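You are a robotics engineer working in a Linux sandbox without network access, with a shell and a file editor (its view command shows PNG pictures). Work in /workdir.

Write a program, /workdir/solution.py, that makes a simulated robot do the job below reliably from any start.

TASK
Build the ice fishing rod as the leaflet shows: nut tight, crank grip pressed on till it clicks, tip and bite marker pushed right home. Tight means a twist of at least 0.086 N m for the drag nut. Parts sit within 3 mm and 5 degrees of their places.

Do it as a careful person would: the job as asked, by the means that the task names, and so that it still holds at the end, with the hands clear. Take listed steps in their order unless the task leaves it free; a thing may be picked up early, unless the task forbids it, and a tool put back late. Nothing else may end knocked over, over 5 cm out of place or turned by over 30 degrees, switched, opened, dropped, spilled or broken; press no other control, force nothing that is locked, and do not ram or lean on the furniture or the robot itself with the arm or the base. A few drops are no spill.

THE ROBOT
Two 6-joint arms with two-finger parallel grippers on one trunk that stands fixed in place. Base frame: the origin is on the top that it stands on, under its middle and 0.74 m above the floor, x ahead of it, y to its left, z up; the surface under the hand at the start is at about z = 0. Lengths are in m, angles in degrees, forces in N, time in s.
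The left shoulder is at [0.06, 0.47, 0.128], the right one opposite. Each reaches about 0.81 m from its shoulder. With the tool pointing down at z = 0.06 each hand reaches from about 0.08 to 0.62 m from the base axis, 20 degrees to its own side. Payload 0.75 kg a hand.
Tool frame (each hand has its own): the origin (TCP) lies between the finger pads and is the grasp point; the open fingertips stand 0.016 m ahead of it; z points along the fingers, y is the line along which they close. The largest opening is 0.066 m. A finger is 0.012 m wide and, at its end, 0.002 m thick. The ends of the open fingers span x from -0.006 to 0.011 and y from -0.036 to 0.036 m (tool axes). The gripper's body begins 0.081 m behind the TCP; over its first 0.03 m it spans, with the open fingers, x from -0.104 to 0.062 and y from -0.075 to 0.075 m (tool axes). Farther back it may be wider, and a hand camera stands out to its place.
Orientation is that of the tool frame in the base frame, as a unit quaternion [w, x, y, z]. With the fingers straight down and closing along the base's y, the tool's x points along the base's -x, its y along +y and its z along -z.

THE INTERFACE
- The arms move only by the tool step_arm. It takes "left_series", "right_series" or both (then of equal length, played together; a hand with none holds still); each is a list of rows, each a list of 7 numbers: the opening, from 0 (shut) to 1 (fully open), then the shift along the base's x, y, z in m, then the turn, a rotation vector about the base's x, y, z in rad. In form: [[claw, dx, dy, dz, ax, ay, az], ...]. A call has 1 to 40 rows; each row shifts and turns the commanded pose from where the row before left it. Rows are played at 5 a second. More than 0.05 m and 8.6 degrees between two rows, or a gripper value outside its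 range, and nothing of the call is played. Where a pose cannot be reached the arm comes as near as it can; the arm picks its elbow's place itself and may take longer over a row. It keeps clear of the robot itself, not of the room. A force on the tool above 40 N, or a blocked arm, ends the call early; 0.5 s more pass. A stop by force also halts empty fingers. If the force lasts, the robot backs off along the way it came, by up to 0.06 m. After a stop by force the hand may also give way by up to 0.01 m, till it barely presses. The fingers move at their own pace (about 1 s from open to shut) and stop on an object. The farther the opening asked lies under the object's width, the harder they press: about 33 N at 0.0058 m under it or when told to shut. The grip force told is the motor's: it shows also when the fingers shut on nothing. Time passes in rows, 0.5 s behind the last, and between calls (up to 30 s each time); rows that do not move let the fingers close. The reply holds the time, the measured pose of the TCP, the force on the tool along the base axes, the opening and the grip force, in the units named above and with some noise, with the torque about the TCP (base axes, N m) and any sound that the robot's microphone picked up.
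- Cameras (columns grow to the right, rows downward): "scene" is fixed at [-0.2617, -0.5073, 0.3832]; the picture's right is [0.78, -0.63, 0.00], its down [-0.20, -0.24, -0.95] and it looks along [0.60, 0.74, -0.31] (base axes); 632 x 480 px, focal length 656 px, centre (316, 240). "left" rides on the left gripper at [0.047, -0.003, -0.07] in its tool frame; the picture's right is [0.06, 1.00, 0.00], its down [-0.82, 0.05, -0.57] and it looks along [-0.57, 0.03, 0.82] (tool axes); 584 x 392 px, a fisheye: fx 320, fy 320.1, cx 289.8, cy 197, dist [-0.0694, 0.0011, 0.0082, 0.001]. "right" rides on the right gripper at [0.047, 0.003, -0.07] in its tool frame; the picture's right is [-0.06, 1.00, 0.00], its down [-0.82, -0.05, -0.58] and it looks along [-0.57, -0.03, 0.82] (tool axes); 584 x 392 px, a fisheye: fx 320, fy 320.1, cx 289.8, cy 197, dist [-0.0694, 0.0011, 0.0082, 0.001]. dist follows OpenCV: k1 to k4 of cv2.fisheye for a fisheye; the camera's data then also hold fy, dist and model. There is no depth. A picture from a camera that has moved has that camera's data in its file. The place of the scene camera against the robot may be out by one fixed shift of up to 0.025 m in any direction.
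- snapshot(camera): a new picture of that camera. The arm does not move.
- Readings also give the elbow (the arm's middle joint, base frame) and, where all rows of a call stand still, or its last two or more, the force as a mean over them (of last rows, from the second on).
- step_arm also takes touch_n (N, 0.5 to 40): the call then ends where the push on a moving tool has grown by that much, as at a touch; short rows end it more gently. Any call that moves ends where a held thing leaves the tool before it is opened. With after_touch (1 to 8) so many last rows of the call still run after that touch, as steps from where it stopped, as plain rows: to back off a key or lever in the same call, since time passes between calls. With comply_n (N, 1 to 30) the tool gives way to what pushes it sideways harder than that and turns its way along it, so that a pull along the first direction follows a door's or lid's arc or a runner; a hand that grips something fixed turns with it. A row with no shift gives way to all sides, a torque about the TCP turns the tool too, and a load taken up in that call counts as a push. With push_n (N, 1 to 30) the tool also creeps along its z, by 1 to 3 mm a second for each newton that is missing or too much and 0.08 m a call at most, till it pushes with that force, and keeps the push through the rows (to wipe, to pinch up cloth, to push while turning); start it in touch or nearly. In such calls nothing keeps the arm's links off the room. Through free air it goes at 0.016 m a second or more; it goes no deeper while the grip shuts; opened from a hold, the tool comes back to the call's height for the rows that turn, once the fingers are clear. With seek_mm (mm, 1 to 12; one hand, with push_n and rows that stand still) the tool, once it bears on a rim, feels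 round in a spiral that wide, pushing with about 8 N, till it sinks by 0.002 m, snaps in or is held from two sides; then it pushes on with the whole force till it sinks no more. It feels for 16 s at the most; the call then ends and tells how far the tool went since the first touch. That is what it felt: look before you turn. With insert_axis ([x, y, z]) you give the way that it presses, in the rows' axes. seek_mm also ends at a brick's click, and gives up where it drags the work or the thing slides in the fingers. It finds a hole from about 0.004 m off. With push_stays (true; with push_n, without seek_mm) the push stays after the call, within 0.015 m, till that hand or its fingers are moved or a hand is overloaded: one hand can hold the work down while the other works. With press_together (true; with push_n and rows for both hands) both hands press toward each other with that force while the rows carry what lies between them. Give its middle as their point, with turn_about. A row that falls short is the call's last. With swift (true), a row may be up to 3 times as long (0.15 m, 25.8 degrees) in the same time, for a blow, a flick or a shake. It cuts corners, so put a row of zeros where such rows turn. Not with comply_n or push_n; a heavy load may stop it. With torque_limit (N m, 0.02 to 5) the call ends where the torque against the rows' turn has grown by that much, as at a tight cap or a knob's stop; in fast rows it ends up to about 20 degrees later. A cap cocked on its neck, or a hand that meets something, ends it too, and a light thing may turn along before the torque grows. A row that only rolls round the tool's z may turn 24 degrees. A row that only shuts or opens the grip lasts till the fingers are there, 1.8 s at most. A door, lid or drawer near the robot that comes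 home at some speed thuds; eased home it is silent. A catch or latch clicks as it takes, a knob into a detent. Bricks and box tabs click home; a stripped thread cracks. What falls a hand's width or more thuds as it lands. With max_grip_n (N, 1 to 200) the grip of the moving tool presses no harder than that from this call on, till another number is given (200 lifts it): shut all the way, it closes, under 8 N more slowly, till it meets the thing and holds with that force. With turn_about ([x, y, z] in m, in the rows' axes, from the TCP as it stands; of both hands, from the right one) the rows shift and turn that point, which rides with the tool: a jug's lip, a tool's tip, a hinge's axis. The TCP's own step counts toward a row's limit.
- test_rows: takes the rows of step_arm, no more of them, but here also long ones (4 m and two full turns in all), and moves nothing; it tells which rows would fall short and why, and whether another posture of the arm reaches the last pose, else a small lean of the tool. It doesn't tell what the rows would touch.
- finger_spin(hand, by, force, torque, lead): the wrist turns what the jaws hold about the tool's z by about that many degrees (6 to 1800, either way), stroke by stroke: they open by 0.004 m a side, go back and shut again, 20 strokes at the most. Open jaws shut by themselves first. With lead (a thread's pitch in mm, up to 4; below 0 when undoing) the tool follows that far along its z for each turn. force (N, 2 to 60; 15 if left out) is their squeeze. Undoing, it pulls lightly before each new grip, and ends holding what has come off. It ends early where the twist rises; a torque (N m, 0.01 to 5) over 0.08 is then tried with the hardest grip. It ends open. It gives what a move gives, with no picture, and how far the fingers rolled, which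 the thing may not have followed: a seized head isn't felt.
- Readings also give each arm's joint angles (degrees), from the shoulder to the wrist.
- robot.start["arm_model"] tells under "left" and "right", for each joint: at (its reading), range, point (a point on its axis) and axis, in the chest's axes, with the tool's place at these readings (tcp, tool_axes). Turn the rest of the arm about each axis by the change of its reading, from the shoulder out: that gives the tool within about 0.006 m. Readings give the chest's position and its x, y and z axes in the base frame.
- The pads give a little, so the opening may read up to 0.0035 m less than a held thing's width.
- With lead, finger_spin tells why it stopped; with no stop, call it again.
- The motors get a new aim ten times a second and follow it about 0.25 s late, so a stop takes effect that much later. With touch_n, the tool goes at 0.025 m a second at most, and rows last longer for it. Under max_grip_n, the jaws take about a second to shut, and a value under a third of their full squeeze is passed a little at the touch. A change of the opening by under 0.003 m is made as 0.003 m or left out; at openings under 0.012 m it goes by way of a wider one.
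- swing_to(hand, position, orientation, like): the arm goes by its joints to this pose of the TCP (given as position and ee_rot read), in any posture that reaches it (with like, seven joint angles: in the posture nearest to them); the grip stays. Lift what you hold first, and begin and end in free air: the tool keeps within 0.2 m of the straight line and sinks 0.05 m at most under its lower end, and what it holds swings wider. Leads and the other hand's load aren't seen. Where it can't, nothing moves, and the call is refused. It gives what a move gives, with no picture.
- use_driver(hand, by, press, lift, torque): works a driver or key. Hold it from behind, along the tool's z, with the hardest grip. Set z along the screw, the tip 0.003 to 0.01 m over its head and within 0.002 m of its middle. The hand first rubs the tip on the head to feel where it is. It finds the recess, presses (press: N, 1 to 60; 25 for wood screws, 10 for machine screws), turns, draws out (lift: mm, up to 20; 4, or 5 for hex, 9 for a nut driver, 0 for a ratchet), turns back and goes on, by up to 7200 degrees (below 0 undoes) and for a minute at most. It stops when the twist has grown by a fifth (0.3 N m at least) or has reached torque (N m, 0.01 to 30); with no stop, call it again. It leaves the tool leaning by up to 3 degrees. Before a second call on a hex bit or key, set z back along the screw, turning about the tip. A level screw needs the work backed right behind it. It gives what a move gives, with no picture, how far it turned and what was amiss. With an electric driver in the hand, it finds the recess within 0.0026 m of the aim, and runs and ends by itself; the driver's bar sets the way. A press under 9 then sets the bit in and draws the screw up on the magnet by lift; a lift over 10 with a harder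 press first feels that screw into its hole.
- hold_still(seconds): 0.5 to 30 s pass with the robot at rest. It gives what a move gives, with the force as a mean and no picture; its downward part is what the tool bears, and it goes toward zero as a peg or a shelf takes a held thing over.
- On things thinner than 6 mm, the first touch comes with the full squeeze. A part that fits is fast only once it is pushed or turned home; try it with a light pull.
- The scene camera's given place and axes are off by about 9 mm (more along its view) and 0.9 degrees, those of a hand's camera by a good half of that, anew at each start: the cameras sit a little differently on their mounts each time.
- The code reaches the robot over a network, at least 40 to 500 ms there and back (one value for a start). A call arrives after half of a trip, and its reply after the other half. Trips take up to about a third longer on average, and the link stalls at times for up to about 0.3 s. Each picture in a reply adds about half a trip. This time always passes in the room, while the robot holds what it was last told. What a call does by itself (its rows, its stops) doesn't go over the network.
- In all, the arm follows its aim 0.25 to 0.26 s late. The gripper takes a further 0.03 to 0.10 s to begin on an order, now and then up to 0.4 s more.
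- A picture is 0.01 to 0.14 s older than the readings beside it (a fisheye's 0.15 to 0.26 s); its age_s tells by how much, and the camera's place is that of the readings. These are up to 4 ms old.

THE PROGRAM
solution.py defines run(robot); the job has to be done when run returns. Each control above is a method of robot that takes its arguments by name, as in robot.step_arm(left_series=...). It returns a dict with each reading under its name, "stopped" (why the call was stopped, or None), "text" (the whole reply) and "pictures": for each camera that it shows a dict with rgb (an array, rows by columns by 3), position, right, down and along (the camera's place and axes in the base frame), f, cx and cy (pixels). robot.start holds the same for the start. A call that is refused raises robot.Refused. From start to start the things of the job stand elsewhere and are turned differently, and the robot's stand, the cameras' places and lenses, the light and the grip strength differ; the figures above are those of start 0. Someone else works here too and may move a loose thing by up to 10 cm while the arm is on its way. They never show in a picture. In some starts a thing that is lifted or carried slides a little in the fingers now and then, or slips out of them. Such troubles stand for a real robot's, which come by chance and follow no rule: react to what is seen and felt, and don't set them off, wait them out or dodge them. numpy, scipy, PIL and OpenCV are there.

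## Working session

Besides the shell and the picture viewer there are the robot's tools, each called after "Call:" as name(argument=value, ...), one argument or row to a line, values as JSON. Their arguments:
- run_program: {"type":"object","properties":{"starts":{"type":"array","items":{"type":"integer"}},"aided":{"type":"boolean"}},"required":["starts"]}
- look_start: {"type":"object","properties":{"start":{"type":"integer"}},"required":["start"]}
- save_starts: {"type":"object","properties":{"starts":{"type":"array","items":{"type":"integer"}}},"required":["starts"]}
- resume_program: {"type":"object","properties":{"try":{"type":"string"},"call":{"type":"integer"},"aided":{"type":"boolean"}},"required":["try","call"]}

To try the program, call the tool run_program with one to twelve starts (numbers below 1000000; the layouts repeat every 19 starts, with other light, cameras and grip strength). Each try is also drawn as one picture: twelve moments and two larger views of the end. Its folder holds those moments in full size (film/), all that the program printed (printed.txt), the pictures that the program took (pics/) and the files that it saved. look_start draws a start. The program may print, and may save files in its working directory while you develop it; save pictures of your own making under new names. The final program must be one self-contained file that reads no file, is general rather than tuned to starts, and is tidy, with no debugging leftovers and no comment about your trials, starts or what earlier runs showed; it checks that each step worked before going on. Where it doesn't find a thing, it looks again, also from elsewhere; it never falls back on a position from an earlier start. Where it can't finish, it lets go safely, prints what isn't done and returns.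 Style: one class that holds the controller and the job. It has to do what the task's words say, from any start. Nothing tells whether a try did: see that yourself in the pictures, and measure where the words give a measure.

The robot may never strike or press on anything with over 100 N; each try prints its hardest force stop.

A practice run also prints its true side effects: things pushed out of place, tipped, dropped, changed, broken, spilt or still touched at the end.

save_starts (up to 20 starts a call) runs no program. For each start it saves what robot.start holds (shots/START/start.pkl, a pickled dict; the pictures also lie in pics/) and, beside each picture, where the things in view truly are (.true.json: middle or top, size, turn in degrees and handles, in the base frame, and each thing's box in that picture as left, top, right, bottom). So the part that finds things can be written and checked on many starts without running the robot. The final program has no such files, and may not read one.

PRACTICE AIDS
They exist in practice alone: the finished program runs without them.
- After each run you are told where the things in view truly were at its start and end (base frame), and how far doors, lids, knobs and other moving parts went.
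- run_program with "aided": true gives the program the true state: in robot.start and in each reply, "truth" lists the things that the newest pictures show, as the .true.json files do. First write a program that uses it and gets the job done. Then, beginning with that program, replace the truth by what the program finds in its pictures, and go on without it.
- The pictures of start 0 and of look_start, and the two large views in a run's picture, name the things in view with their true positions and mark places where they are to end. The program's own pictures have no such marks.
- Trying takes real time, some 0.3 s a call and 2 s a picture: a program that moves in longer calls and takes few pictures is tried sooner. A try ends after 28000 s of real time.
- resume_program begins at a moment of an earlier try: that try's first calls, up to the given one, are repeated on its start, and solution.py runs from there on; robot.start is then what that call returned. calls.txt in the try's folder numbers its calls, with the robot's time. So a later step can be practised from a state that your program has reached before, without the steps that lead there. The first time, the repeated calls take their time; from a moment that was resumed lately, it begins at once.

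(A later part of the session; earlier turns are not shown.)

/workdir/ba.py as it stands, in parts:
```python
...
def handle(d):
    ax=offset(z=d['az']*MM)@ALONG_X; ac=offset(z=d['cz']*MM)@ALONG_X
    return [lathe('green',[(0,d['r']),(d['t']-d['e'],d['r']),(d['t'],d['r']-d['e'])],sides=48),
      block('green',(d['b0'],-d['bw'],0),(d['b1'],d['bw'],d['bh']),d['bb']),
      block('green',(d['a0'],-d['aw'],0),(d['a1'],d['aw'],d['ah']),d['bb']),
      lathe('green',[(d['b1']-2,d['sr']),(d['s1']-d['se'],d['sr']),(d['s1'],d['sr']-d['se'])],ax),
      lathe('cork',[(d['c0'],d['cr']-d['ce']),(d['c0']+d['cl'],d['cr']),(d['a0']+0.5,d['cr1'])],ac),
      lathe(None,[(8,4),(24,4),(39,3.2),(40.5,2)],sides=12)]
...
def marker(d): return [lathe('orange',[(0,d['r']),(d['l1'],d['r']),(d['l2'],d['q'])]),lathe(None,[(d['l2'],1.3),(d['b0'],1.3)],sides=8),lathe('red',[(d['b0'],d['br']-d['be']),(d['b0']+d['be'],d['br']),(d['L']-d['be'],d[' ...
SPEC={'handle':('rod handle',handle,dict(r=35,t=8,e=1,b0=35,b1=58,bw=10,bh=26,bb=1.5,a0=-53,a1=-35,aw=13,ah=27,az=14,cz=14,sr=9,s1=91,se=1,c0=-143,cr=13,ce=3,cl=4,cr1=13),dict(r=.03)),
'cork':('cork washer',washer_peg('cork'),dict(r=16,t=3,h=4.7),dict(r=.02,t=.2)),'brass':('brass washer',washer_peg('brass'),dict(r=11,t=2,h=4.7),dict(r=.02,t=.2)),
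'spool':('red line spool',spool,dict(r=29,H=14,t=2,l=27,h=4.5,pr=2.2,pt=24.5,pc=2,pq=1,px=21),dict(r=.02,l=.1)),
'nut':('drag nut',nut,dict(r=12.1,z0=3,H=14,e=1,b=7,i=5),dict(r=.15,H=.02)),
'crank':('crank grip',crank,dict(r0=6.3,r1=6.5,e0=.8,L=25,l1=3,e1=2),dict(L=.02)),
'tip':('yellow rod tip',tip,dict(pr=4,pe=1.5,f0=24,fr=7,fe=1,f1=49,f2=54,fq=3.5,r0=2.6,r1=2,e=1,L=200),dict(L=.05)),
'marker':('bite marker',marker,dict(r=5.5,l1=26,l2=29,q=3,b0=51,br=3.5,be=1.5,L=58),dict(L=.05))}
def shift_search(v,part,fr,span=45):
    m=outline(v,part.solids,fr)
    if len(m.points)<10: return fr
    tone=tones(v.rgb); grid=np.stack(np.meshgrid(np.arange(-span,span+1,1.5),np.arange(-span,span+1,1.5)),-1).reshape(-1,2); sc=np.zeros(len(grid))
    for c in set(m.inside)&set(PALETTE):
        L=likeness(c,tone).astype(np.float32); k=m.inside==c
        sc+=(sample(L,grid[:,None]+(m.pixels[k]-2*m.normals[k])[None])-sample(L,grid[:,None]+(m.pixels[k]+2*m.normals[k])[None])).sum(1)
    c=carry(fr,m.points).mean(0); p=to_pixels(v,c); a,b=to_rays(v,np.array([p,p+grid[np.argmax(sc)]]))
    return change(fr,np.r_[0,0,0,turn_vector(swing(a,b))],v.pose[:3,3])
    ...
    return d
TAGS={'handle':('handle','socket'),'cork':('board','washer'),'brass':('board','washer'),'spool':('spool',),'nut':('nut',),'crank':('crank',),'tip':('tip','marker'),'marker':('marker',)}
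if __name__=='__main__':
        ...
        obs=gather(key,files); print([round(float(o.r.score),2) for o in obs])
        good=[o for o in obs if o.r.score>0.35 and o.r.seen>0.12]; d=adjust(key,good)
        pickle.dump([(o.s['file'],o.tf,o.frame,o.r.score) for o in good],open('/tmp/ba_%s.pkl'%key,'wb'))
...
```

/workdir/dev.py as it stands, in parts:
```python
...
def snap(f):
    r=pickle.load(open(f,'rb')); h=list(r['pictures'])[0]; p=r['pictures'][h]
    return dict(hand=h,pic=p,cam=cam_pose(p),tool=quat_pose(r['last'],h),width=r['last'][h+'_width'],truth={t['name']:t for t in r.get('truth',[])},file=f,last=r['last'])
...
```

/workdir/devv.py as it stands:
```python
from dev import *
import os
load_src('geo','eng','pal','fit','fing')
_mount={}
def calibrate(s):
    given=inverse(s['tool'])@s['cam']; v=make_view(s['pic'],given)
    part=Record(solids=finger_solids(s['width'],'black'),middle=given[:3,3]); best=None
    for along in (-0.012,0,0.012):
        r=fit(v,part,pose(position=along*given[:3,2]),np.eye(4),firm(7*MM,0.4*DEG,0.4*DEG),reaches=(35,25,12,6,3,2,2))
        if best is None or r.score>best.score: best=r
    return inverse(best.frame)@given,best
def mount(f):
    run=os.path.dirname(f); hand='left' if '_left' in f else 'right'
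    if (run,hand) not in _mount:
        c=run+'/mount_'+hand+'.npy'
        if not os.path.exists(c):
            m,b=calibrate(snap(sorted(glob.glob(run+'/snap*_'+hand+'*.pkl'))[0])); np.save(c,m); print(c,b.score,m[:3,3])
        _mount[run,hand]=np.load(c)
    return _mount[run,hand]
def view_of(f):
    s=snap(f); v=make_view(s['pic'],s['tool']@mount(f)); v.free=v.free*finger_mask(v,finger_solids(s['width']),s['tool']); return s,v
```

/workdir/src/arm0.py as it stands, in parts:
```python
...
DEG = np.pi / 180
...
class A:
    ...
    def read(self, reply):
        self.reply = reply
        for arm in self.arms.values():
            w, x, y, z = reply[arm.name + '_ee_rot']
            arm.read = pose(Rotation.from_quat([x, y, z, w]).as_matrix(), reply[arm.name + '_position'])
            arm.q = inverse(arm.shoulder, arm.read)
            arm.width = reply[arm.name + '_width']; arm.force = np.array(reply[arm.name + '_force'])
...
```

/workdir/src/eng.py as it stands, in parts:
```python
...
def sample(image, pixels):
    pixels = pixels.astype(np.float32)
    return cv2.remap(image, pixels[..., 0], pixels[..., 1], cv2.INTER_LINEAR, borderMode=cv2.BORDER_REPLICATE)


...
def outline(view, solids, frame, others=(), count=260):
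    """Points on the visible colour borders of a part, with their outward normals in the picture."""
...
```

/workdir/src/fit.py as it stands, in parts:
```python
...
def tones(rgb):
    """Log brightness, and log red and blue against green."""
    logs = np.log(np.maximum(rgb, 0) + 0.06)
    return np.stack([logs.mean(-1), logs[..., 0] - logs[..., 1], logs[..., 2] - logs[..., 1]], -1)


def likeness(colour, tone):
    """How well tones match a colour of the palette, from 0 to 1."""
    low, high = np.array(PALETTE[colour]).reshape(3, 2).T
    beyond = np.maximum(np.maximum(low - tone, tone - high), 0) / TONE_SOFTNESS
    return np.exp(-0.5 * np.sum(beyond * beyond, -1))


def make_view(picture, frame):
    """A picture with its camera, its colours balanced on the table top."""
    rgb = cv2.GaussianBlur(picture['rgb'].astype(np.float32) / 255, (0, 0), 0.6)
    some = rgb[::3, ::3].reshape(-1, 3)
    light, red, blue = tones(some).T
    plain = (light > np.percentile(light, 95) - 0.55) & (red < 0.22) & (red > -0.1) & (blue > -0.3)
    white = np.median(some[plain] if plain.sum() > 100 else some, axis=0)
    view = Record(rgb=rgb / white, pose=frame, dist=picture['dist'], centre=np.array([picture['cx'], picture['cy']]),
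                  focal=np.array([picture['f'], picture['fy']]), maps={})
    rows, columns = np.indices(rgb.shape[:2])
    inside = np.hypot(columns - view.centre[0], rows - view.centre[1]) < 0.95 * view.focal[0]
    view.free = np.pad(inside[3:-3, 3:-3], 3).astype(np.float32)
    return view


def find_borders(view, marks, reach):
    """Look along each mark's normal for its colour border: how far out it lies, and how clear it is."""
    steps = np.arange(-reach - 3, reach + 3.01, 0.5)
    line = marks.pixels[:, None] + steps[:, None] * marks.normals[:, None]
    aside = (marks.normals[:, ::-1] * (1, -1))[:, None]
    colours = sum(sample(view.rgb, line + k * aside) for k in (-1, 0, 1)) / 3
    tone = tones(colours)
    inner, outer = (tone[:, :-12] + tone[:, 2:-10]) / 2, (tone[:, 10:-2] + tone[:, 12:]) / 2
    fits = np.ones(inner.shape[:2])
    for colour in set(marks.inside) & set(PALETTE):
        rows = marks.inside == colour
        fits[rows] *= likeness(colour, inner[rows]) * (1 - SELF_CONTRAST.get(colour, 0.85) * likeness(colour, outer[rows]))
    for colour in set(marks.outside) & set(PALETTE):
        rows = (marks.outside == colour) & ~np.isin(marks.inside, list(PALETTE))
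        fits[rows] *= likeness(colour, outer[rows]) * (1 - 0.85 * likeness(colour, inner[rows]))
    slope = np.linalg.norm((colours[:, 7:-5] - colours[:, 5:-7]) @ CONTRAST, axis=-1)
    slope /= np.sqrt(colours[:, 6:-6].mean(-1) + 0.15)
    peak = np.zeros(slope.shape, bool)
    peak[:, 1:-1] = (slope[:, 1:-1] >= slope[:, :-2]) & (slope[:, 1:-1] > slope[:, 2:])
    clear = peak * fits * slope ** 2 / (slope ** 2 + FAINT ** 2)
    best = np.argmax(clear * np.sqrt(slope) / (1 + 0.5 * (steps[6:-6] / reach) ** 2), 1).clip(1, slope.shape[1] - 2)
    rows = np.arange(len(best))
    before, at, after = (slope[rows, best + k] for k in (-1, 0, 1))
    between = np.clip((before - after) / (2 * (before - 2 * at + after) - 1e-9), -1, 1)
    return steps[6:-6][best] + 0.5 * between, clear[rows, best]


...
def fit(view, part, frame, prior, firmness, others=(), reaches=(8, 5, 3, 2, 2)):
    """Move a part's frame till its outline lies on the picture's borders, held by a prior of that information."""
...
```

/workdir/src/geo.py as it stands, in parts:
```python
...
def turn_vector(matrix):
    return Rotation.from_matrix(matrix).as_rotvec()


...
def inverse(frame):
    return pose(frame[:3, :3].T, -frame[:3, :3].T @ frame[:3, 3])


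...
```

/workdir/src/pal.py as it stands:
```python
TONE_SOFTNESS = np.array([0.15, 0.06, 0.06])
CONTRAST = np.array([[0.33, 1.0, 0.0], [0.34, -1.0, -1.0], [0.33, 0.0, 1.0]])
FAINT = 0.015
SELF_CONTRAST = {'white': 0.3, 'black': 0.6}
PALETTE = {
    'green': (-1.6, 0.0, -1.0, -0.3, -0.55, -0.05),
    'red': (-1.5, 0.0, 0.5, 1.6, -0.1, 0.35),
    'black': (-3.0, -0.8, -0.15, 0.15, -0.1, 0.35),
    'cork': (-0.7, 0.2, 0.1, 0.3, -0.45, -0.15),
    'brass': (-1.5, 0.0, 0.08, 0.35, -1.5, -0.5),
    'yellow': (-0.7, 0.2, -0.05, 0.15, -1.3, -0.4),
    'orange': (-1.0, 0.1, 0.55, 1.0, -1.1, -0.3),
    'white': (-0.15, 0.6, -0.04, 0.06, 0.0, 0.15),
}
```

View /tmp/a.png

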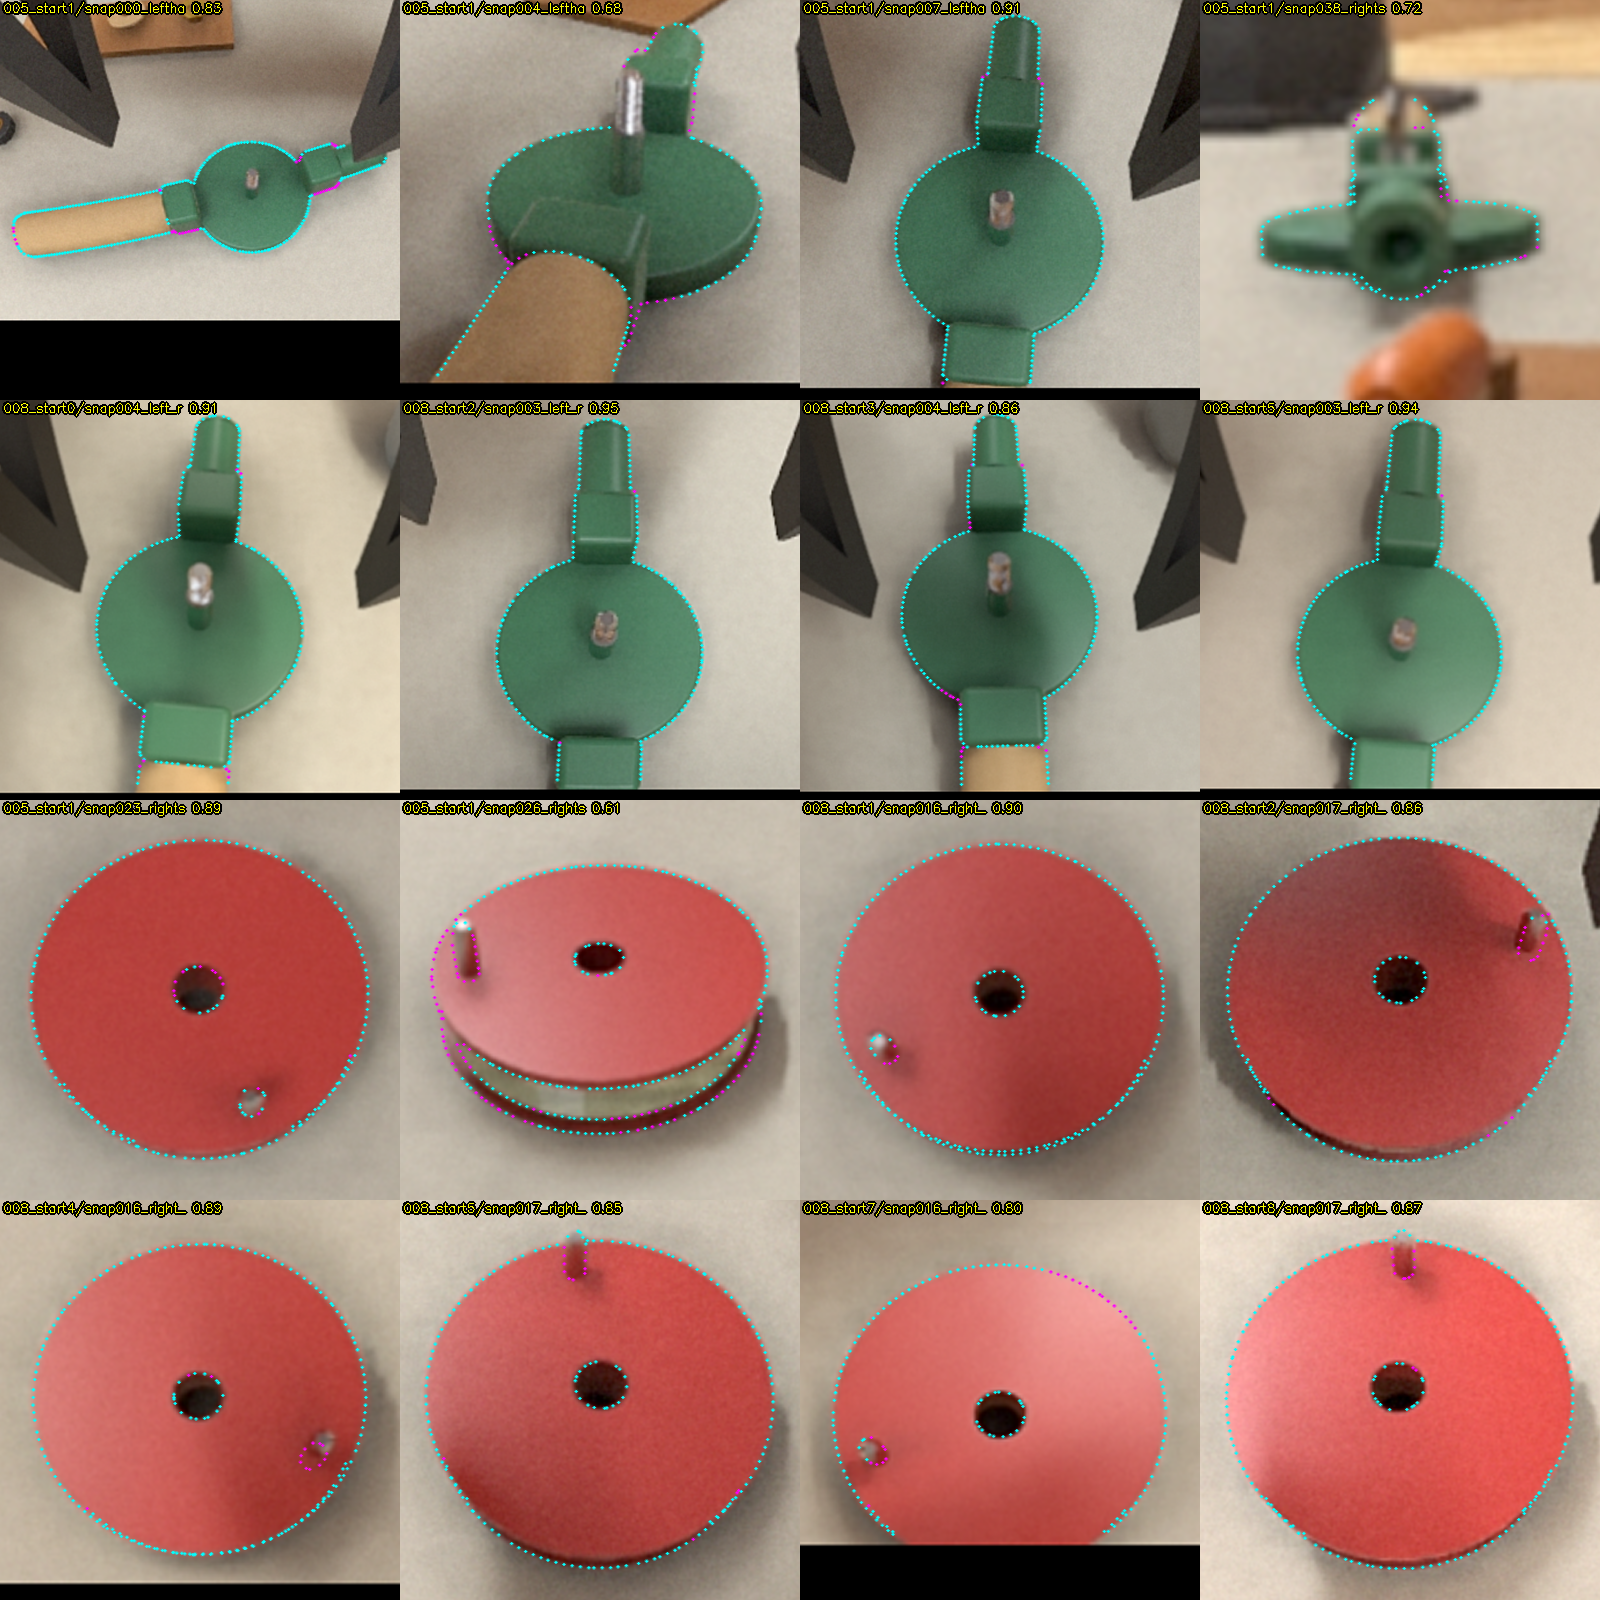

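```bash
cd /workdir; python - <<'E'
s=open('ba.py').read()
s=s.replace("(d['b0'],-d['bw'],0)","(d['b0'],-d['bw'],d['bz'])").replace("(d['a0'],-d['aw'],0)","(d['a0'],-d['aw'],d['a2'])")
s=s.replace("(d['c0']+d['cl'],d['cr']),(d['a0']+0.5,d['cr1'])","(d['c0']+d['cl'],d['cr']),(-100,d['cm']),(d['a0']+0.5,d['cr1'])")
s=s.replace("dict(r=35,t=8,e=1,b0=35,b1=58,bw=10,bh=26,bb=1.5,a0=-53,a1=-35,aw=13,ah=27,az=14,cz=14,sr=9,s1=91,se=1,c0=-143,cr=13,ce=3,cl=4,cr1=13)","dict(r=35,t=7.4,e=.8,b0=32,b1=55,bw=10.5,bh=25,bb=2,bz=1,a2=1,a0=-50,a1=-32,aw=12,ah=26,az=14,cz=14,sr=9.5,s1=87,se=1.5,c0=-147,cr=14,cm=14,ce=2,cl=5,cr1=12.6)")
s=s.replace("H=14,t=2,l=27,h=4.5,pr=2.2,pt=24.5,pc=2,pq=1,px=21","H=13,t=1.5,l=27,h=4.3,pr=2,pt=24,pc=2.5,pq=1,px=22.5")
open('ba.py','w').write(s)
s=open('src/pal.py').read()
s=s.replace("'red': (-1.5, 0.0, 0.5, 1.6, -0.1, 0.35)","'red': (-1.8, 0.1, 0.3, 1.6, -0.1, 0.35)")
open('src/pal.py','w').write(s)
E
time python ba.py cork brass nut crank tip marker handle spool | grep -v mount
cat > stats.py <<'E'
from ba import *
S={}
for key in SPEC:
    name,build,d,_=SPEC[key]; sol=build(d)
    for f,tf,fr,sc in pickle.load(open('/tmp/ba_%s.pkl'%key,'rb')):
        if sc<0.5: continue
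        s,v=view_of(f); m=outline(v,sol,fr); tone=tones(v.rgb)
        for c in set(m.inside):
            k=m.inside==c
            S.setdefault((key,c,'in'),[]).append(sample(tone,(m.pixels[k]-2.5*m.normals[k])[None])[0])
            k&=m.outside=='open'
            if k.any(): S.setdefault((key,c,'out'),[]).append(sample(tone,(m.pixels[k]+2.5*m.normals[k])[None])[0])
for k in sorted(S):
    X=np.vstack(S[k]); print(*k,len(S[k]),*[np.percentile(X[:,i],[3,15,50,85,97]).round(2) for i in range(3)])
E
python stats.py
```

```text
[0.46, 0.45, 0.29, 0.46, 0.5, 0.13, 0.45, 0.18, 0.48, 0.54, 0.54, 0.17, 0.53, 0.51, 0.45, 0.1, 0.56, 0.5, 0.51, 0.0, 0.1, 0.54, 0.54, 0.0, 0.19, 0.48, 0.5, 0.0, 0.46, 0.5, 0.55, 0.1, 0.43, 0.57, 0.5, 0.0, 0.35, 0.48, 0.47, 0.17, 0.45, 0.57, 0.48, 0.15, 0.24]
cork 29 score 0.5 {'r': 16.0, 't': 2.99, 'h': 4.72}
[0.88, 0.82, 0.8, 0.78, 0.45, 0.71, 0.7, 0.7, 0.68, 0.77, 0.82, 0.83, 0.71, 0.83, 0.48, 0.81, 0.77, 0.78, 0.8, 0.79, 0.76, 0.76, 0.75, 0.75, 0.63, 0.78, 0.72, 0.72, 0.74, 0.81, 0.79, 0.84, 0.77, 0.58, 0.68, 0.81, 0.27, 0.74, 0.8, 0.78, 0.79, 0.41, 0.72, 0.86, 0.4]
brass 44 score 0.74 {'r': 11.0, 't': 1.98, 'h': 4.96}
[0.8, 0.56, 0.68, 0.86, 0.78, 0.86, 0.74, 0.75, 0.63, 0.76, 0.64, 0.8, 0.7, 0.83, 0.62, 0.86, 0.69, 0.71, 0.48, 0.87, 0.7, 0.8, 0.63]
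nut 23 score 0.79 {'r': 12.11, 'z0': 4.36, 'H': 14.0, 'e': 1.26, 'b': 7.0, 'i': 5.27}
[0.59, 0.67, 0.69, 0.69, 0.79, 0.72, 0.64, 0.0, 0.64, 0.76, 0.34, 0.21, 0.23, 0.16, 0.72, 0.56, 0.63, 0.42, 0.69, 0.52, 0.68, 0.52, 0.74, 0.6, 0.75, 0.65]
crank 21 score 0.66 {'r0': 6.09, 'r1': 6.52, 'e0': 1.35, 'L': 25.0, 'l1': 2.99, 'e1': 1.89}
[0.9, 0.8, 0.77, 0.78, 0.86, 0.88, 0.74, 0.86, 0.83, 0.81, 0.83, 0.75, 0.55, 0.56, 0.69, 0.71, 0.84, 0.8, 0.75, 0.78, 0.68, 0.9, 0.83, 0.74, 0.89, 0.81, 0.23, 0.85, 0.7, 0.72, 0.79, 0.73, 0.88, 0.73, 0.78, 0.69, 0.87, 0.76, 0.81, 0.85, 0.93, 0.93, 0.87, 0.87, 0.92, 0.9, 0.72, 0.85, 0.69, 0.89]
tip 49 score 0.82 {'pr': 4.01, 'pe': 1.54, 'f0': 25.76, 'fr': 6.91, 'fe': -0.03, 'f1': 50.66, 'f2': 55.48, 'fq': 3.53, 'r0': 2.35, 'r1': 1.9, 'e': 3.09, 'L': 200.0}
[0.76, 0.73, 0.61, 0.62, 0.65, 0.6, 0.76, 0.69, 0.73, 0.7, 0.85, 0.73, 0.76, 0.7, 0.83, 0.64, 0.73, 0.69, 0.74, 0.69, 0.73, 0.67, 0.76, 0.79, 0.86, 0.74]
marker 26 score 0.85 {'r': 5.63, 'l1': 24.26, 'l2': 27.34, 'q': 3.1, 'b0': 51.55, 'br': 3.4, 'be': 1.45, 'L': 58.0}
[0.81, 0.79, 0.44, 0.59, 0.69, 0.7, 0.69, 0.88, 0.71, 0.78, 0.72, 0.67, 0.92, 0.86, 0.93, 0.83, 0.89, 0.84, 0.9, 0.81, 0.9, 0.67, 0.92, 0.84, 0.92, 0.82, 0.92, 0.78, 0.92, 0.85, 0.88, 0.85]
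handle 32 score 0.86 {'r': 35.0, 't': 7.27, 'e': 1.08, 'b0': 31.41, 'b1': 52.23, 'bw': 10.63, 'bh': 24.81, 'bb': 2.13, 'bz': -0.44, 'a2': -0.25, 'a0': -50.27, 'a1': -32.16, 'aw': 11.9, 'ah': 25.56, 'az': 13.78, 'cz': 13.69, 'sr': 9.54, 's1': 85.03, 'se': 1.19, 'c0': -150.21, 'cr': 13.63, 'cm': 14.14, 'ce': 1.87, 'cl': 5.32, 'cr1': 12.32}
[0.84, 0.74, 0.68, 0.69, 0.9, 0.87, 0.88, 0.81, 0.84, 0.85, 0.87, 0.79, 0.87, 0.82, 0.85, 0.78, 0.89, 0.84, 0.87, 0.89, 0.9, 0.88, 0.75, 0.73]
spool 24 score 0.84 {'r': 29.0, 'H': 12.86, 't': 1.21, 'l': 27.0, 'h': 4.23, 'pr': 1.54, 'pt': 24.01, 'pc': 2.3, 'pq': 0.87, 'px': 22.72}
brass brass in 40 [-1.29 -1.13 -0.89 -0.61 -0.17] [0.18 0.24 0.3  0.36 0.42] [-1.15 -1.04 -0.9  -0.8  -0.71]
brass brass out 40 [-1.8  -1.18 -0.62 -0.46 -0.38] [0.29 0.3  0.32 0.37 0.55] [-0.69 -0.4  -0.32 -0.27 -0.23]
brass hole in 40 [-1.95 -1.67 -1.35 -1.04 -0.85] [0.26 0.31 0.36 0.43 0.53] [-0.71 -0.55 -0.39 -0.29 -0.2 ]
cork cork in 13 [-0.78 -0.55 -0.38 -0.18 -0.13] [0.17 0.19 0.22 0.27 0.33] [-0.39 -0.33 -0.29 -0.27 -0.26]
cork cork out 13 [-1.66 -1.33 -0.65 -0.47 -0.41] [0.27 0.3  0.32 0.41 0.49] [-0.66 -0.48 -0.31 -0.25 -0.19]
cork hole in 13 [-2.12 -1.89 -1.53 -1.16 -1.03] [0.21 0.32 0.41 0.5  0.59] [-0.67 -0.56 -0.46 -0.31 -0.15]
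crank white in 20 [-0.26 -0.15 -0.01  0.15  0.25] [-0.02 -0.01  0.01  0.04  0.07] [-0.04 -0.02  0.01  0.03  0.05]
crank white out 20 [-0.71 -0.54 -0.3  -0.11 -0.02] [-0.03 -0.02  0.    0.03  0.09] [-0.09 -0.03 -0.01  0.    0.01]
handle cork in 22 [-1.32 -0.85 -0.37 -0.15  0.02] [0.1  0.14 0.2  0.25 0.29] [-0.4  -0.34 -0.28 -0.23 -0.15]
handle cork out 22 [-1.65 -1.16 -0.32 -0.01  0.15] [-0.02 -0.01  0.02  0.09  0.21] [-0.21 -0.08 -0.02 -0.    0.01]
handle green in 32 [-1.49 -1.16 -0.82 -0.53 -0.37] [-0.56 -0.5  -0.41 -0.27 -0.14] [-0.3  -0.25 -0.21 -0.14 -0.09]
handle green out 32 [-1.2  -0.75 -0.26 -0.    0.1 ] [-0.07 -0.04 -0.02  0.01  0.07] [-0.1  -0.05 -0.01  0.01  0.02]
marker orange in 26 [-1.14 -0.91 -0.66 -0.48 -0.38] [0.42 0.55 0.65 0.68 0.72] [-0.99 -0.91 -0.73 -0.53 -0.36]
marker orange out 26 [-1.85 -1.41 -0.78 -0.55 -0.47] [0.31 0.34 0.38 0.47 0.62] [-0.66 -0.49 -0.37 -0.31 -0.27]
marker red in 26 [-1.34 -1.14 -0.88 -0.66 -0.51] [0.73 0.89 1.   1.08 1.13] [-0.29 -0.21 -0.11 -0.03  0.01]
marker red out 26 [-0.96 -0.79 -0.6  -0.42 -0.35] [0.3  0.32 0.35 0.39 0.44] [-0.43 -0.38 -0.33 -0.25 -0.21]
nut black in 23 [-1.62 -1.4  -1.12 -0.92 -0.81] [-0.04 -0.02  0.03  0.11  0.26] [-0.21 -0.07  0.03  0.08  0.1 ]
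nut black out 23 [-1.43 -0.96 -0.44 -0.14 -0.01] [-0.03 -0.01  0.01  0.31  0.37] [-0.37 -0.27 -0.02  0.01  0.02]
nut brass in 23 [-1.44 -1.   -0.79 -0.62 -0.54] [0.2  0.23 0.26 0.31 0.4 ] [-1.08 -0.93 -0.82 -0.74 -0.66]
spool hole in 24 [-2.67 -2.59 -1.99 -1.7  -1.47] [0.32 0.53 0.75 1.09 1.33] [-0.34 -0.25 -0.13 -0.    0.01]
spool line in 3 [-0.81 -0.65 -0.5  -0.28 -0.19] [-0.03 -0.02  0.01  0.07  0.42] [-0.28 -0.19 -0.17 -0.13 -0.07]
spool line out 1 [-0.63 -0.58 -0.41 -0.25 -0.19] [0.04 0.05 0.09 0.13 0.15] [-0.11 -0.1  -0.07 -0.04 -0.03]
spool red in 24 [-1.6  -0.98 -0.64 -0.32 -0.02] [0.36 0.59 0.86 1.03 1.08] [-0.19 -0.05  0.02  0.07  0.09]
spool red out 24 [-1.   -0.72 -0.17 -0.02  0.06] [-0.    0.01  0.03  0.1   0.19] [-0.07 -0.03 -0.    0.01  0.02]
spool steel in 24 [-1.38 -1.18 -0.74 -0.22  0.03] [0.03 0.11 0.53 1.06 1.19] [-0.11 -0.06 -0.01  0.06  0.09]
spool steel out 4 [-0.08 -0.08 -0.01  0.03  0.05] [-0.01 -0.01 -0.01  0.01  0.04] [-0.01 -0.01  0.01  0.01  0.03]
tip black in 48 [-1.59 -1.28 -1.14 -0.93 -0.55] [-0.03  0.01  0.06  0.21  0.36] [-0.4  -0.13  0.01  0.06  0.09]
tip black out 48 [-1.81 -1.3  -0.75 -0.5  -0.06] [-0.01  0.21  0.31  0.37  0.48] [-0.51 -0.39 -0.29 -0.14  0.04]
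tip yellow in 48 [-0.9  -0.46 -0.28 -0.15 -0.06] [0.   0.07 0.09 0.12 0.16] [-1.03 -0.95 -0.85 -0.71  0.01]
tip yellow out 48 [-1.41 -1.08 -0.65 -0.11  0.06] [-0.    0.01  0.34  0.38  0.44] [-0.7  -0.48 -0.4  -0.03 -0.  ]
real	0m27.749s
user	0m28.221s
sys	0m0.936s
```

View /tmp/a.png

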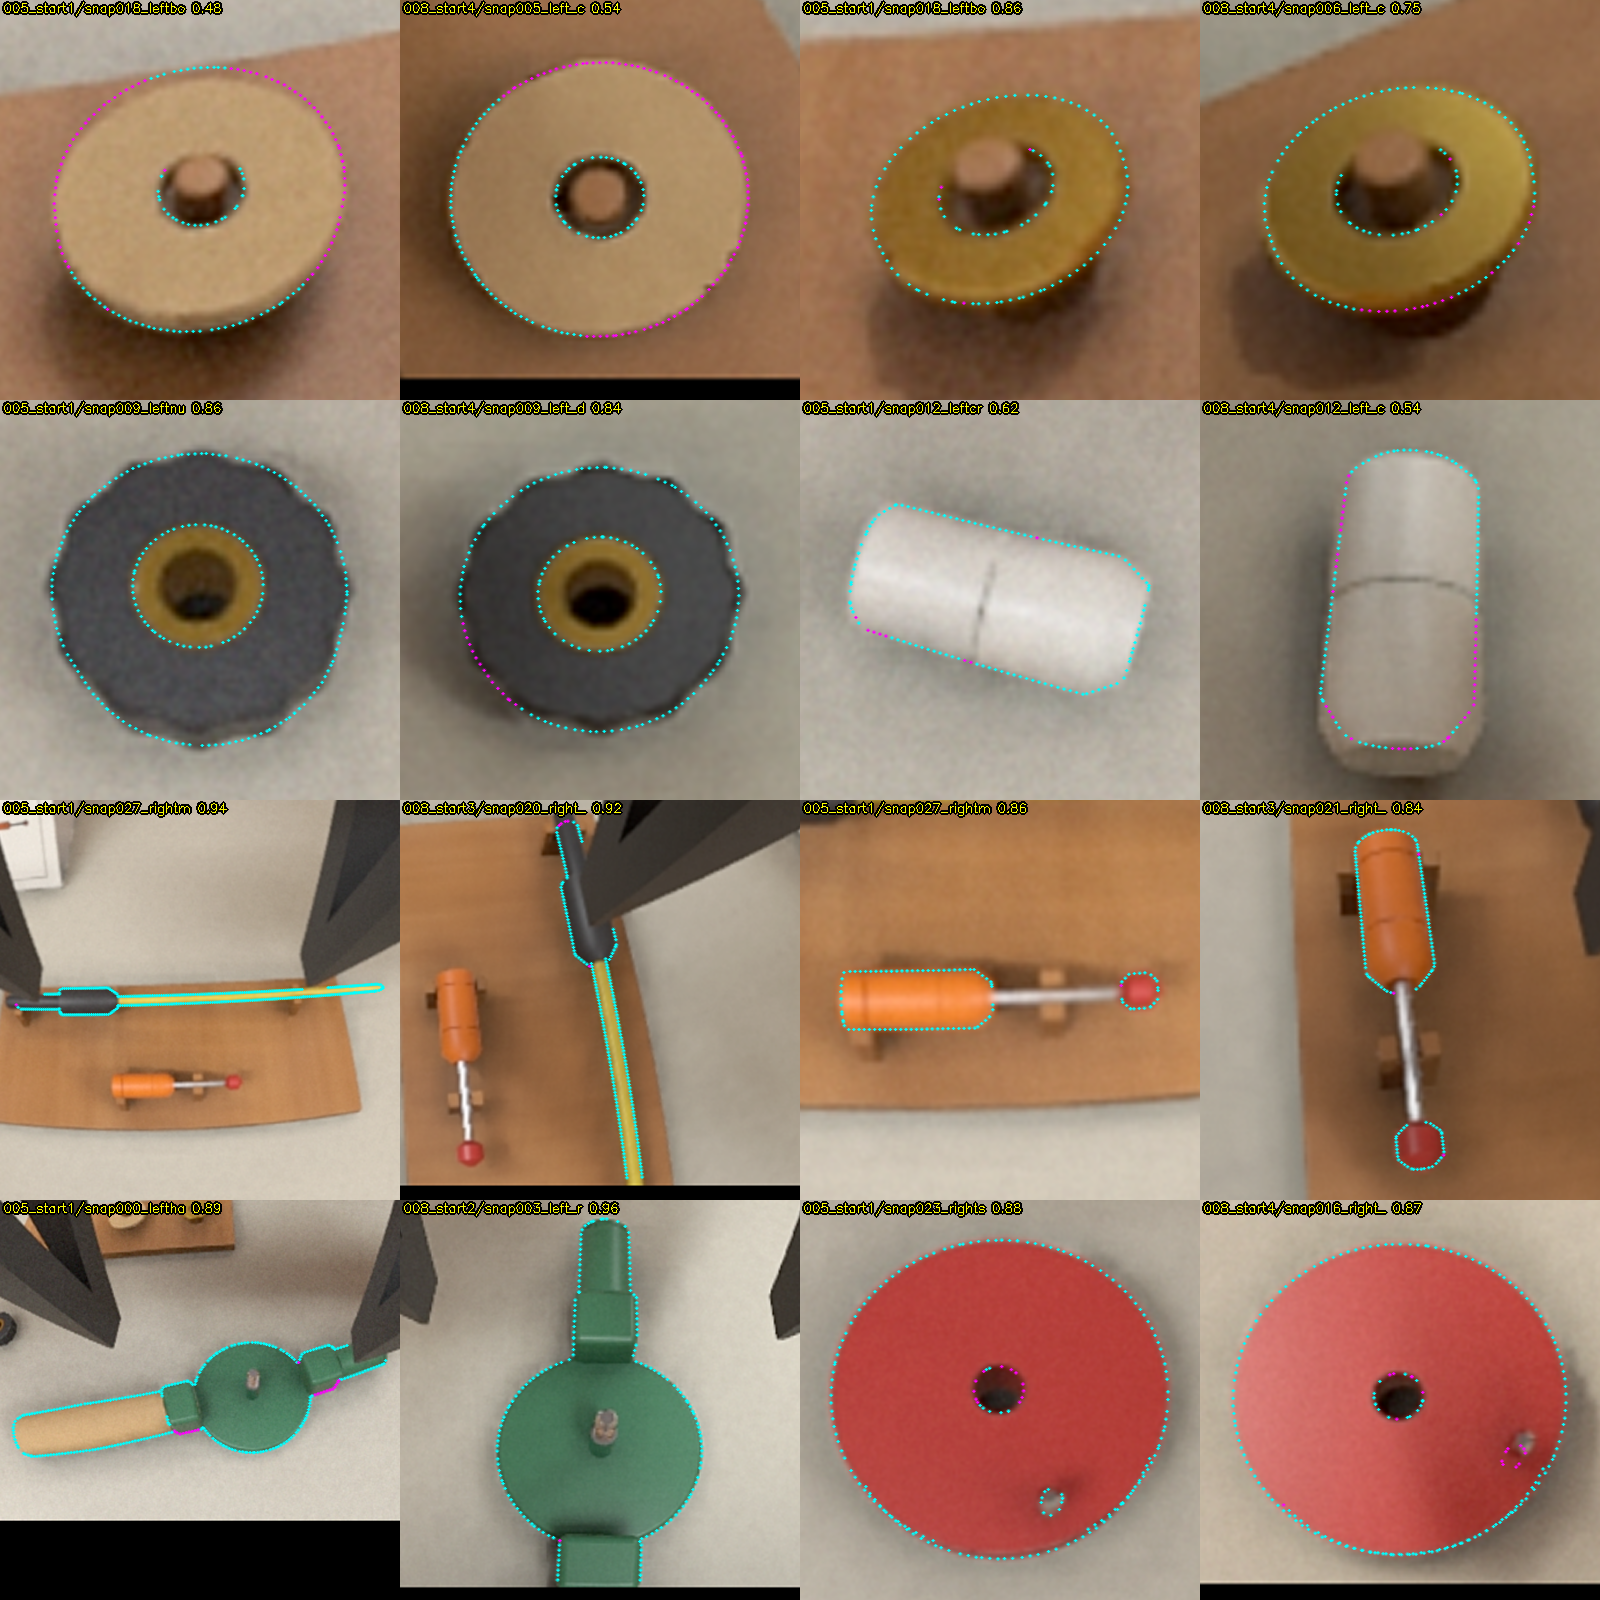

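```bash
cd /workdir; python - <<'E'
s=open('src/fit.py').read()
a=s.index('def likeness'); b=s.index('def make_view')
s=s[:a]+'''def unlike(colour, tone):
    """How far tones lie from a colour of the palette, in its spreads."""
    usual, spread = PALETTE[colour]
    return np.linalg.norm((tone - usual) / spread, axis=-1)


def borders_on(colour, own, beyond):
    """How well two tones pass for that colour and for something else next to it, from 0 to 1."""
    near, far = unlike(colour, own), unlike(colour, beyond)
    return np.exp(-0.5 * np.maximum(near - 2, 0) ** 2) * np.clip(0.15 + (far - near) / 0.8, 0.05, 1)


'''+s[b:]
a=s.index("    for colour in set(marks.inside) & set(PALETTE):"); b=s.index("    slope = np.linalg.norm")
s=s[:a]+'''    known = np.isin(marks.inside, list(PALETTE))
    for colour in PALETTE:
        for rows, own, beyond in ((marks.inside == colour, inner, outer), ((marks.outside == colour) & ~known, outer, inner)):
            if rows.any():
                fits[rows] = borders_on(colour, own[rows], beyond[rows])
'''+s[b:]
open('src/fit.py','w').write(s)
open('src/pal.py','w').write('''CONTRAST = np.array([[0.33, 1.0, 0.0], [0.34, -1.0, -1.0], [0.33, 0.0, 1.0]])
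FAINT = 0.015
PALETTE = {  # usual tone and its spread
    'green': ((-0.85, -0.44, -0.21), (0.55, 0.14, 0.09)),
    'red': ((-0.7, 0.88, -0.02), (0.6, 0.26, 0.11)),
    'black': ((-1.45, 0.02, 0.03), (0.33, 0.12, 0.12)),
    'cork': ((-0.3, 0.19, -0.29), (0.4, 0.05, 0.075)),
    'brass': ((-0.75, 0.25, -0.9), (0.5, 0.09, 0.2)),
    'yellow': ((-0.3, 0.08, -0.87), (0.35, 0.07, 0.2)),
    'orange': ((-0.65, 0.66, -0.78), (0.45, 0.11, 0.2)),
    'white': ((0.3, 0.01, 0.025), (0.3, 0.05, 0.05)),
    'wood': ((-0.6, 0.35, -0.35), (0.35, 0.06, 0.08)),
}
''')
s=open('ba.py').read()
s=s.replace("L=likeness(c,tone).astype(np.float32)","L=np.exp(-0.25*unlike(c,tone)**2).astype(np.float32)")
s=s.replace("'handle':('handle','socket')","'handle':('handle','socket','survey')").replace("b0=32,b1=55","b0=32,b1=53").replace("s1=87","s1=85.5").replace("c0=-147","c0=-149").replace("bz=1,a2=1","bz=0,a2=0")
s=s.replace("pr=2,pt=24,pc=2.5,pq=1,px=22.5","pr=2,pt=24,pc=2.5,pq=1,px=22.7").replace("f0=24,fr=7,fe=1,f1=49,f2=54","f0=26,fr=7,fe=.3,f1=51,f2=55.5").replace("l1=26,l2=29","l1=24.3,l2=27.3").replace("z0=3","z0=4")
s=s.replace("o.r.seen>0.12","o.r.seen>0.15")
open('ba.py','w').write(s)
E
time python ba.py cork brass nut crank tip marker handle spool | grep -v "mount\|^\["
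cat > err.py <<'E'
from ba import *
for key in ('handle',):
    for f,tf,fr,sc in pickle.load(open('/tmp/ba_%s.pkl'%key,'rb')):
        if sc<0.6 or not('005_' in f or 'start2' in f or 'start9' in f or 'start0' in f): continue
        s=snap(f); true=tf@inverse(fr)@s['tool']; D=inverse(s['tool'])@true
        print(f[5:34],'%.2f'%sc,'tool rot',(turn_vector(D[:3,:3])/DEG).round(1),'tool pos',(D[:3,3]*1000).round(1),'base pos',((true-s['tool'])[:3,3]*1000).round(1),np.round(s['last'][s['hand']+'_joint angles']).astype(int))
E
python err.py
```

```text
cork 39 score 0.89 {'r': 16.0, 't': 2.99, 'h': 4.73}
brass 45 score 0.86 {'r': 11.0, 't': 1.99, 'h': 4.99}
nut 23 score 0.85 {'r': 12.11, 'z0': 4.49, 'H': 14.0, 'e': 1.3, 'b': 7.0, 'i': 5.27}
crank 22 score 0.76 {'r0': 6.05, 'r1': 6.53, 'e0': 0.88, 'L': 25.0, 'l1': 2.91, 'e1': 1.88}
tip 50 score 0.81 {'pr': 3.91, 'pe': 1.38, 'f0': 27.76, 'fr': 6.8, 'fe': -0.01, 'f1': 52.46, 'f2': 57.22, 'fq': 3.51, 'r0': 2.31, 'r1': 1.92, 'e': 2.66, 'L': 200.0}
marker 26 score 0.92 {'r': 5.61, 'l1': 24.21, 'l2': 27.29, 'q': 3.1, 'b0': 51.35, 'br': 3.39, 'be': 1.54, 'L': 58.0}
handle 65 score 0.92 {'r': 35.0, 't': 7.11, 'e': 1.2, 'b0': 31.12, 'b1': 52.28, 'bw': 10.62, 'bh': 24.71, 'bb': 2.23, 'bz': -0.62, 'a2': -0.46, 'a0': -50.21, 'a1': -32.21, 'aw': 11.87, 'ah': 25.47, 'az': 13.5, 'cz': 13.62, 'sr': 9.56, 's1': 84.28, 'se': 0.5, 'c0': -150.38, 'cr': 13.6, 'cm': 14.08, 'ce': 2.2, 'cl': 5.67, 'cr1': 12.3}
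spool 24 score 0.89 {'r': 29.0, 'H': 12.93, 't': 1.27, 'l': 27.0, 'h': 4.23, 'pr': 1.87, 'pt': 23.83, 'pc': 2.6, 'pq': 0.98, 'px': 22.58}
005_start1/snap000_lefthandle 0.96 tool rot [-0.4  1.4  1.5] tool pos [ 1.  10.3  0.3] base pos [-1.  10.3 -0.4] [66 10  0 93 -1 76 66]
005_start1/snap001_lefthandle 0.94 tool rot [-0.8  1.2  1.3] tool pos [0.6 9.7 1. ] base pos [-0.6  9.7 -1. ] [62 16  0 96 -1 66 62]
005_start1/snap002_lefthandle 0.84 tool rot [-2.   0.6  1.4] tool pos [-0.6 12.5  3.6] base pos [ 2.6 12.5 -2.3] [ 82  14   0 111 -42  59 105]
005_start1/snap003_lefthandle 0.84 tool rot [-2.3  0.3  1.6] tool pos [-1.4 12.7  3.7] base pos [ 3.7 12.7 -1.6] [ 97  16   0 113 -50  68 123]
005_start1/snap004_lefthandle 0.82 tool rot [-1.1  1.7  0.8] tool pos [ 7.4  7.5 -3.2] base pos [ 2.7 10.4 -2.5] [ 65  -8   0 141 -23   7  26]
005_start1/snap005_lefthandle 0.84 tool rot [-0.8  1.8  0.6] tool pos [ 7.4  6.7 -3.1] base pos [ 2.3  9.9 -2.6] [ 64  -8   0 141 -10   6  12]
005_start1/snap006_lefthandle 0.89 tool rot [ 0.8 -0.7  1.6] tool pos [ 1.7 -6.9 -2.6] base pos [-1.2  7.3  1.7] [  48   20    0   98   26   71 -112]
005_start1/snap007_lefthandle 0.93 tool rot [0.7 1.5 1.3] tool pos [9.1 2.5 0.7] base pos [-0.9  9.4 -0.5] [63 19  0 95  0 67 -7]
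005_start1/snap008_lefthandle 0.91 tool rot [-1.6  0.2  1.5] tool pos [-6.3  8.9  4.1] base pos [-0.2 11.5 -1.6] [ 74  22   0  92 -18  75 120]
005_start1/snap037_rightsocke 0.87 tool rot [-0.7  1.1 -1.9] tool pos [-4.7  3.3  4.5] base pos [-5.1  5.2  0.2] [  42   20    0  109 -120  -48   73]
005_start1/snap038_rightsocke 0.84 tool rot [-0.9  1.3 -1.6] tool pos [ 0.6  3.8 -4. ] base pos [-2.6 -4.3  2.4] [  23   16    0  117 -124  -58   59]
005_start1/snap039_rightsocke 0.84 tool rot [-0.3 -0.4 -2.3] tool pos [-4.3  9.7  3.5] base pos [-7.2  8.5  0.6] [ 62   7   0 129 -82  -6  77]
008_start0/snap000_left_surve 0.93 tool rot [0.5 1.5 0.2] tool pos [ 4.5  5.  -9.9] base pos [-2.4  5.  10.6] [ 57 -16   0 104  10  99  58]
008_start0/snap003_left_rodha 0.96 tool rot [ 1.8 -0.4 -0.3] tool pos [ 5.2 -2.1 -3.3] base pos [-0.4  5.5  3.3] [ 78  19   0  88   0  74 -30]
008_start0/snap004_left_rodha 0.93 tool rot [ 1.6 -0.4 -0.7] tool pos [ 6.  -2.2 -3.2] base pos [-0.2  6.3  3.2] [ 77  19   0  96   0  65 -31]
008_start0/snap013_right_surv 0.92 tool rot [ 1.5 -3.3 -2. ] tool pos [-5.2  6.1  3.7] base pos [ 4.4  6.  -4.7] [65  1  0 86 11 98 67]
008_start2/snap000_left_surve 0.95 tool rot [-1.   0.5  0.2] tool pos [ 0.6  6.9 -1.2] base pos [-0.4  6.8  1.3] [ 57 -16   0 104  10  99  58]
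008_start2/snap001_left_surve 0.95 tool rot [-1.3  0.9  0.3] tool pos [ 0.1  4.5 -1.2] base pos [-0.   4.5  1.2] [48 -9  0 96  0 94 47]
008_start2/snap003_left_rodha 0.96 tool rot [0.3 1.6 0.5] tool pos [ 5.9  3.1 -0.7] base pos [-0.4  6.7  0.7] [ 62  -8   0 122   0  66   3]
008_start2/snap004_left_rodha 0.92 tool rot [0.1 1.3 0.5] tool pos [ 7.1  2.8 -0.8] base pos [-1.5  7.5  0.9] [ 62  -6   0 129   0  57   4]
008_start2/snap013_right_surv 0.96 tool rot [1.2 1.3 3.8] tool pos [ 7.3 -1.3 -0.6] base pos [-7.1 -1.3  2.1] [65  2  0 84 11 99 67]
008_start9/snap000_left_surve 0.97 tool rot [ 3.  -1.   0.8] tool pos [ 2.1 -7.   2.3] base pos [-2.5 -7.  -1.8] [ 57 -16   0 103  10  99  58]
008_start9/snap001_left_surve 0.97 tool rot [ 3.1 -0.4  0.2] tool pos [-1.6 -3.4 -0.1] base pos [ 1.6 -3.4  0.1] [48 -9  0 96  0 93 47]
008_start9/snap003_left_rodha 0.95 tool rot [-1.2  2.8  0. ] tool pos [5.9 7.2 0.9] base pos [-2.4 -9.  -0.9] [  70   -7    0  121    0   66 -164]
008_start9/snap004_left_rodha 0.92 tool rot [ 1.  -1.9 -0.1] tool pos [-7.6 -7.1  1. ] base pos [ -1.  -10.4  -0.9] [ 68  -1   0 124   1  56  15]
008_start9/snap013_right_surv 0.90 tool rot [ 2.5 -1.3  5.9] tool pos [  3.8 -11.4  -7.8] base pos [ -2.2 -11.4   8.4] [66  1  0 85 11 98 67]
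008_start9/snap014_right_surv 0.84 tool rot [ 1.8 -2.5  4.6] tool pos [ -0.9 -20.2  -4.1] base pos [  1.  -20.2   4. ] [57  6  0 78  0 95 57]
real	0m32.498s
user	0m32.564s
sys	0m1.065s
```

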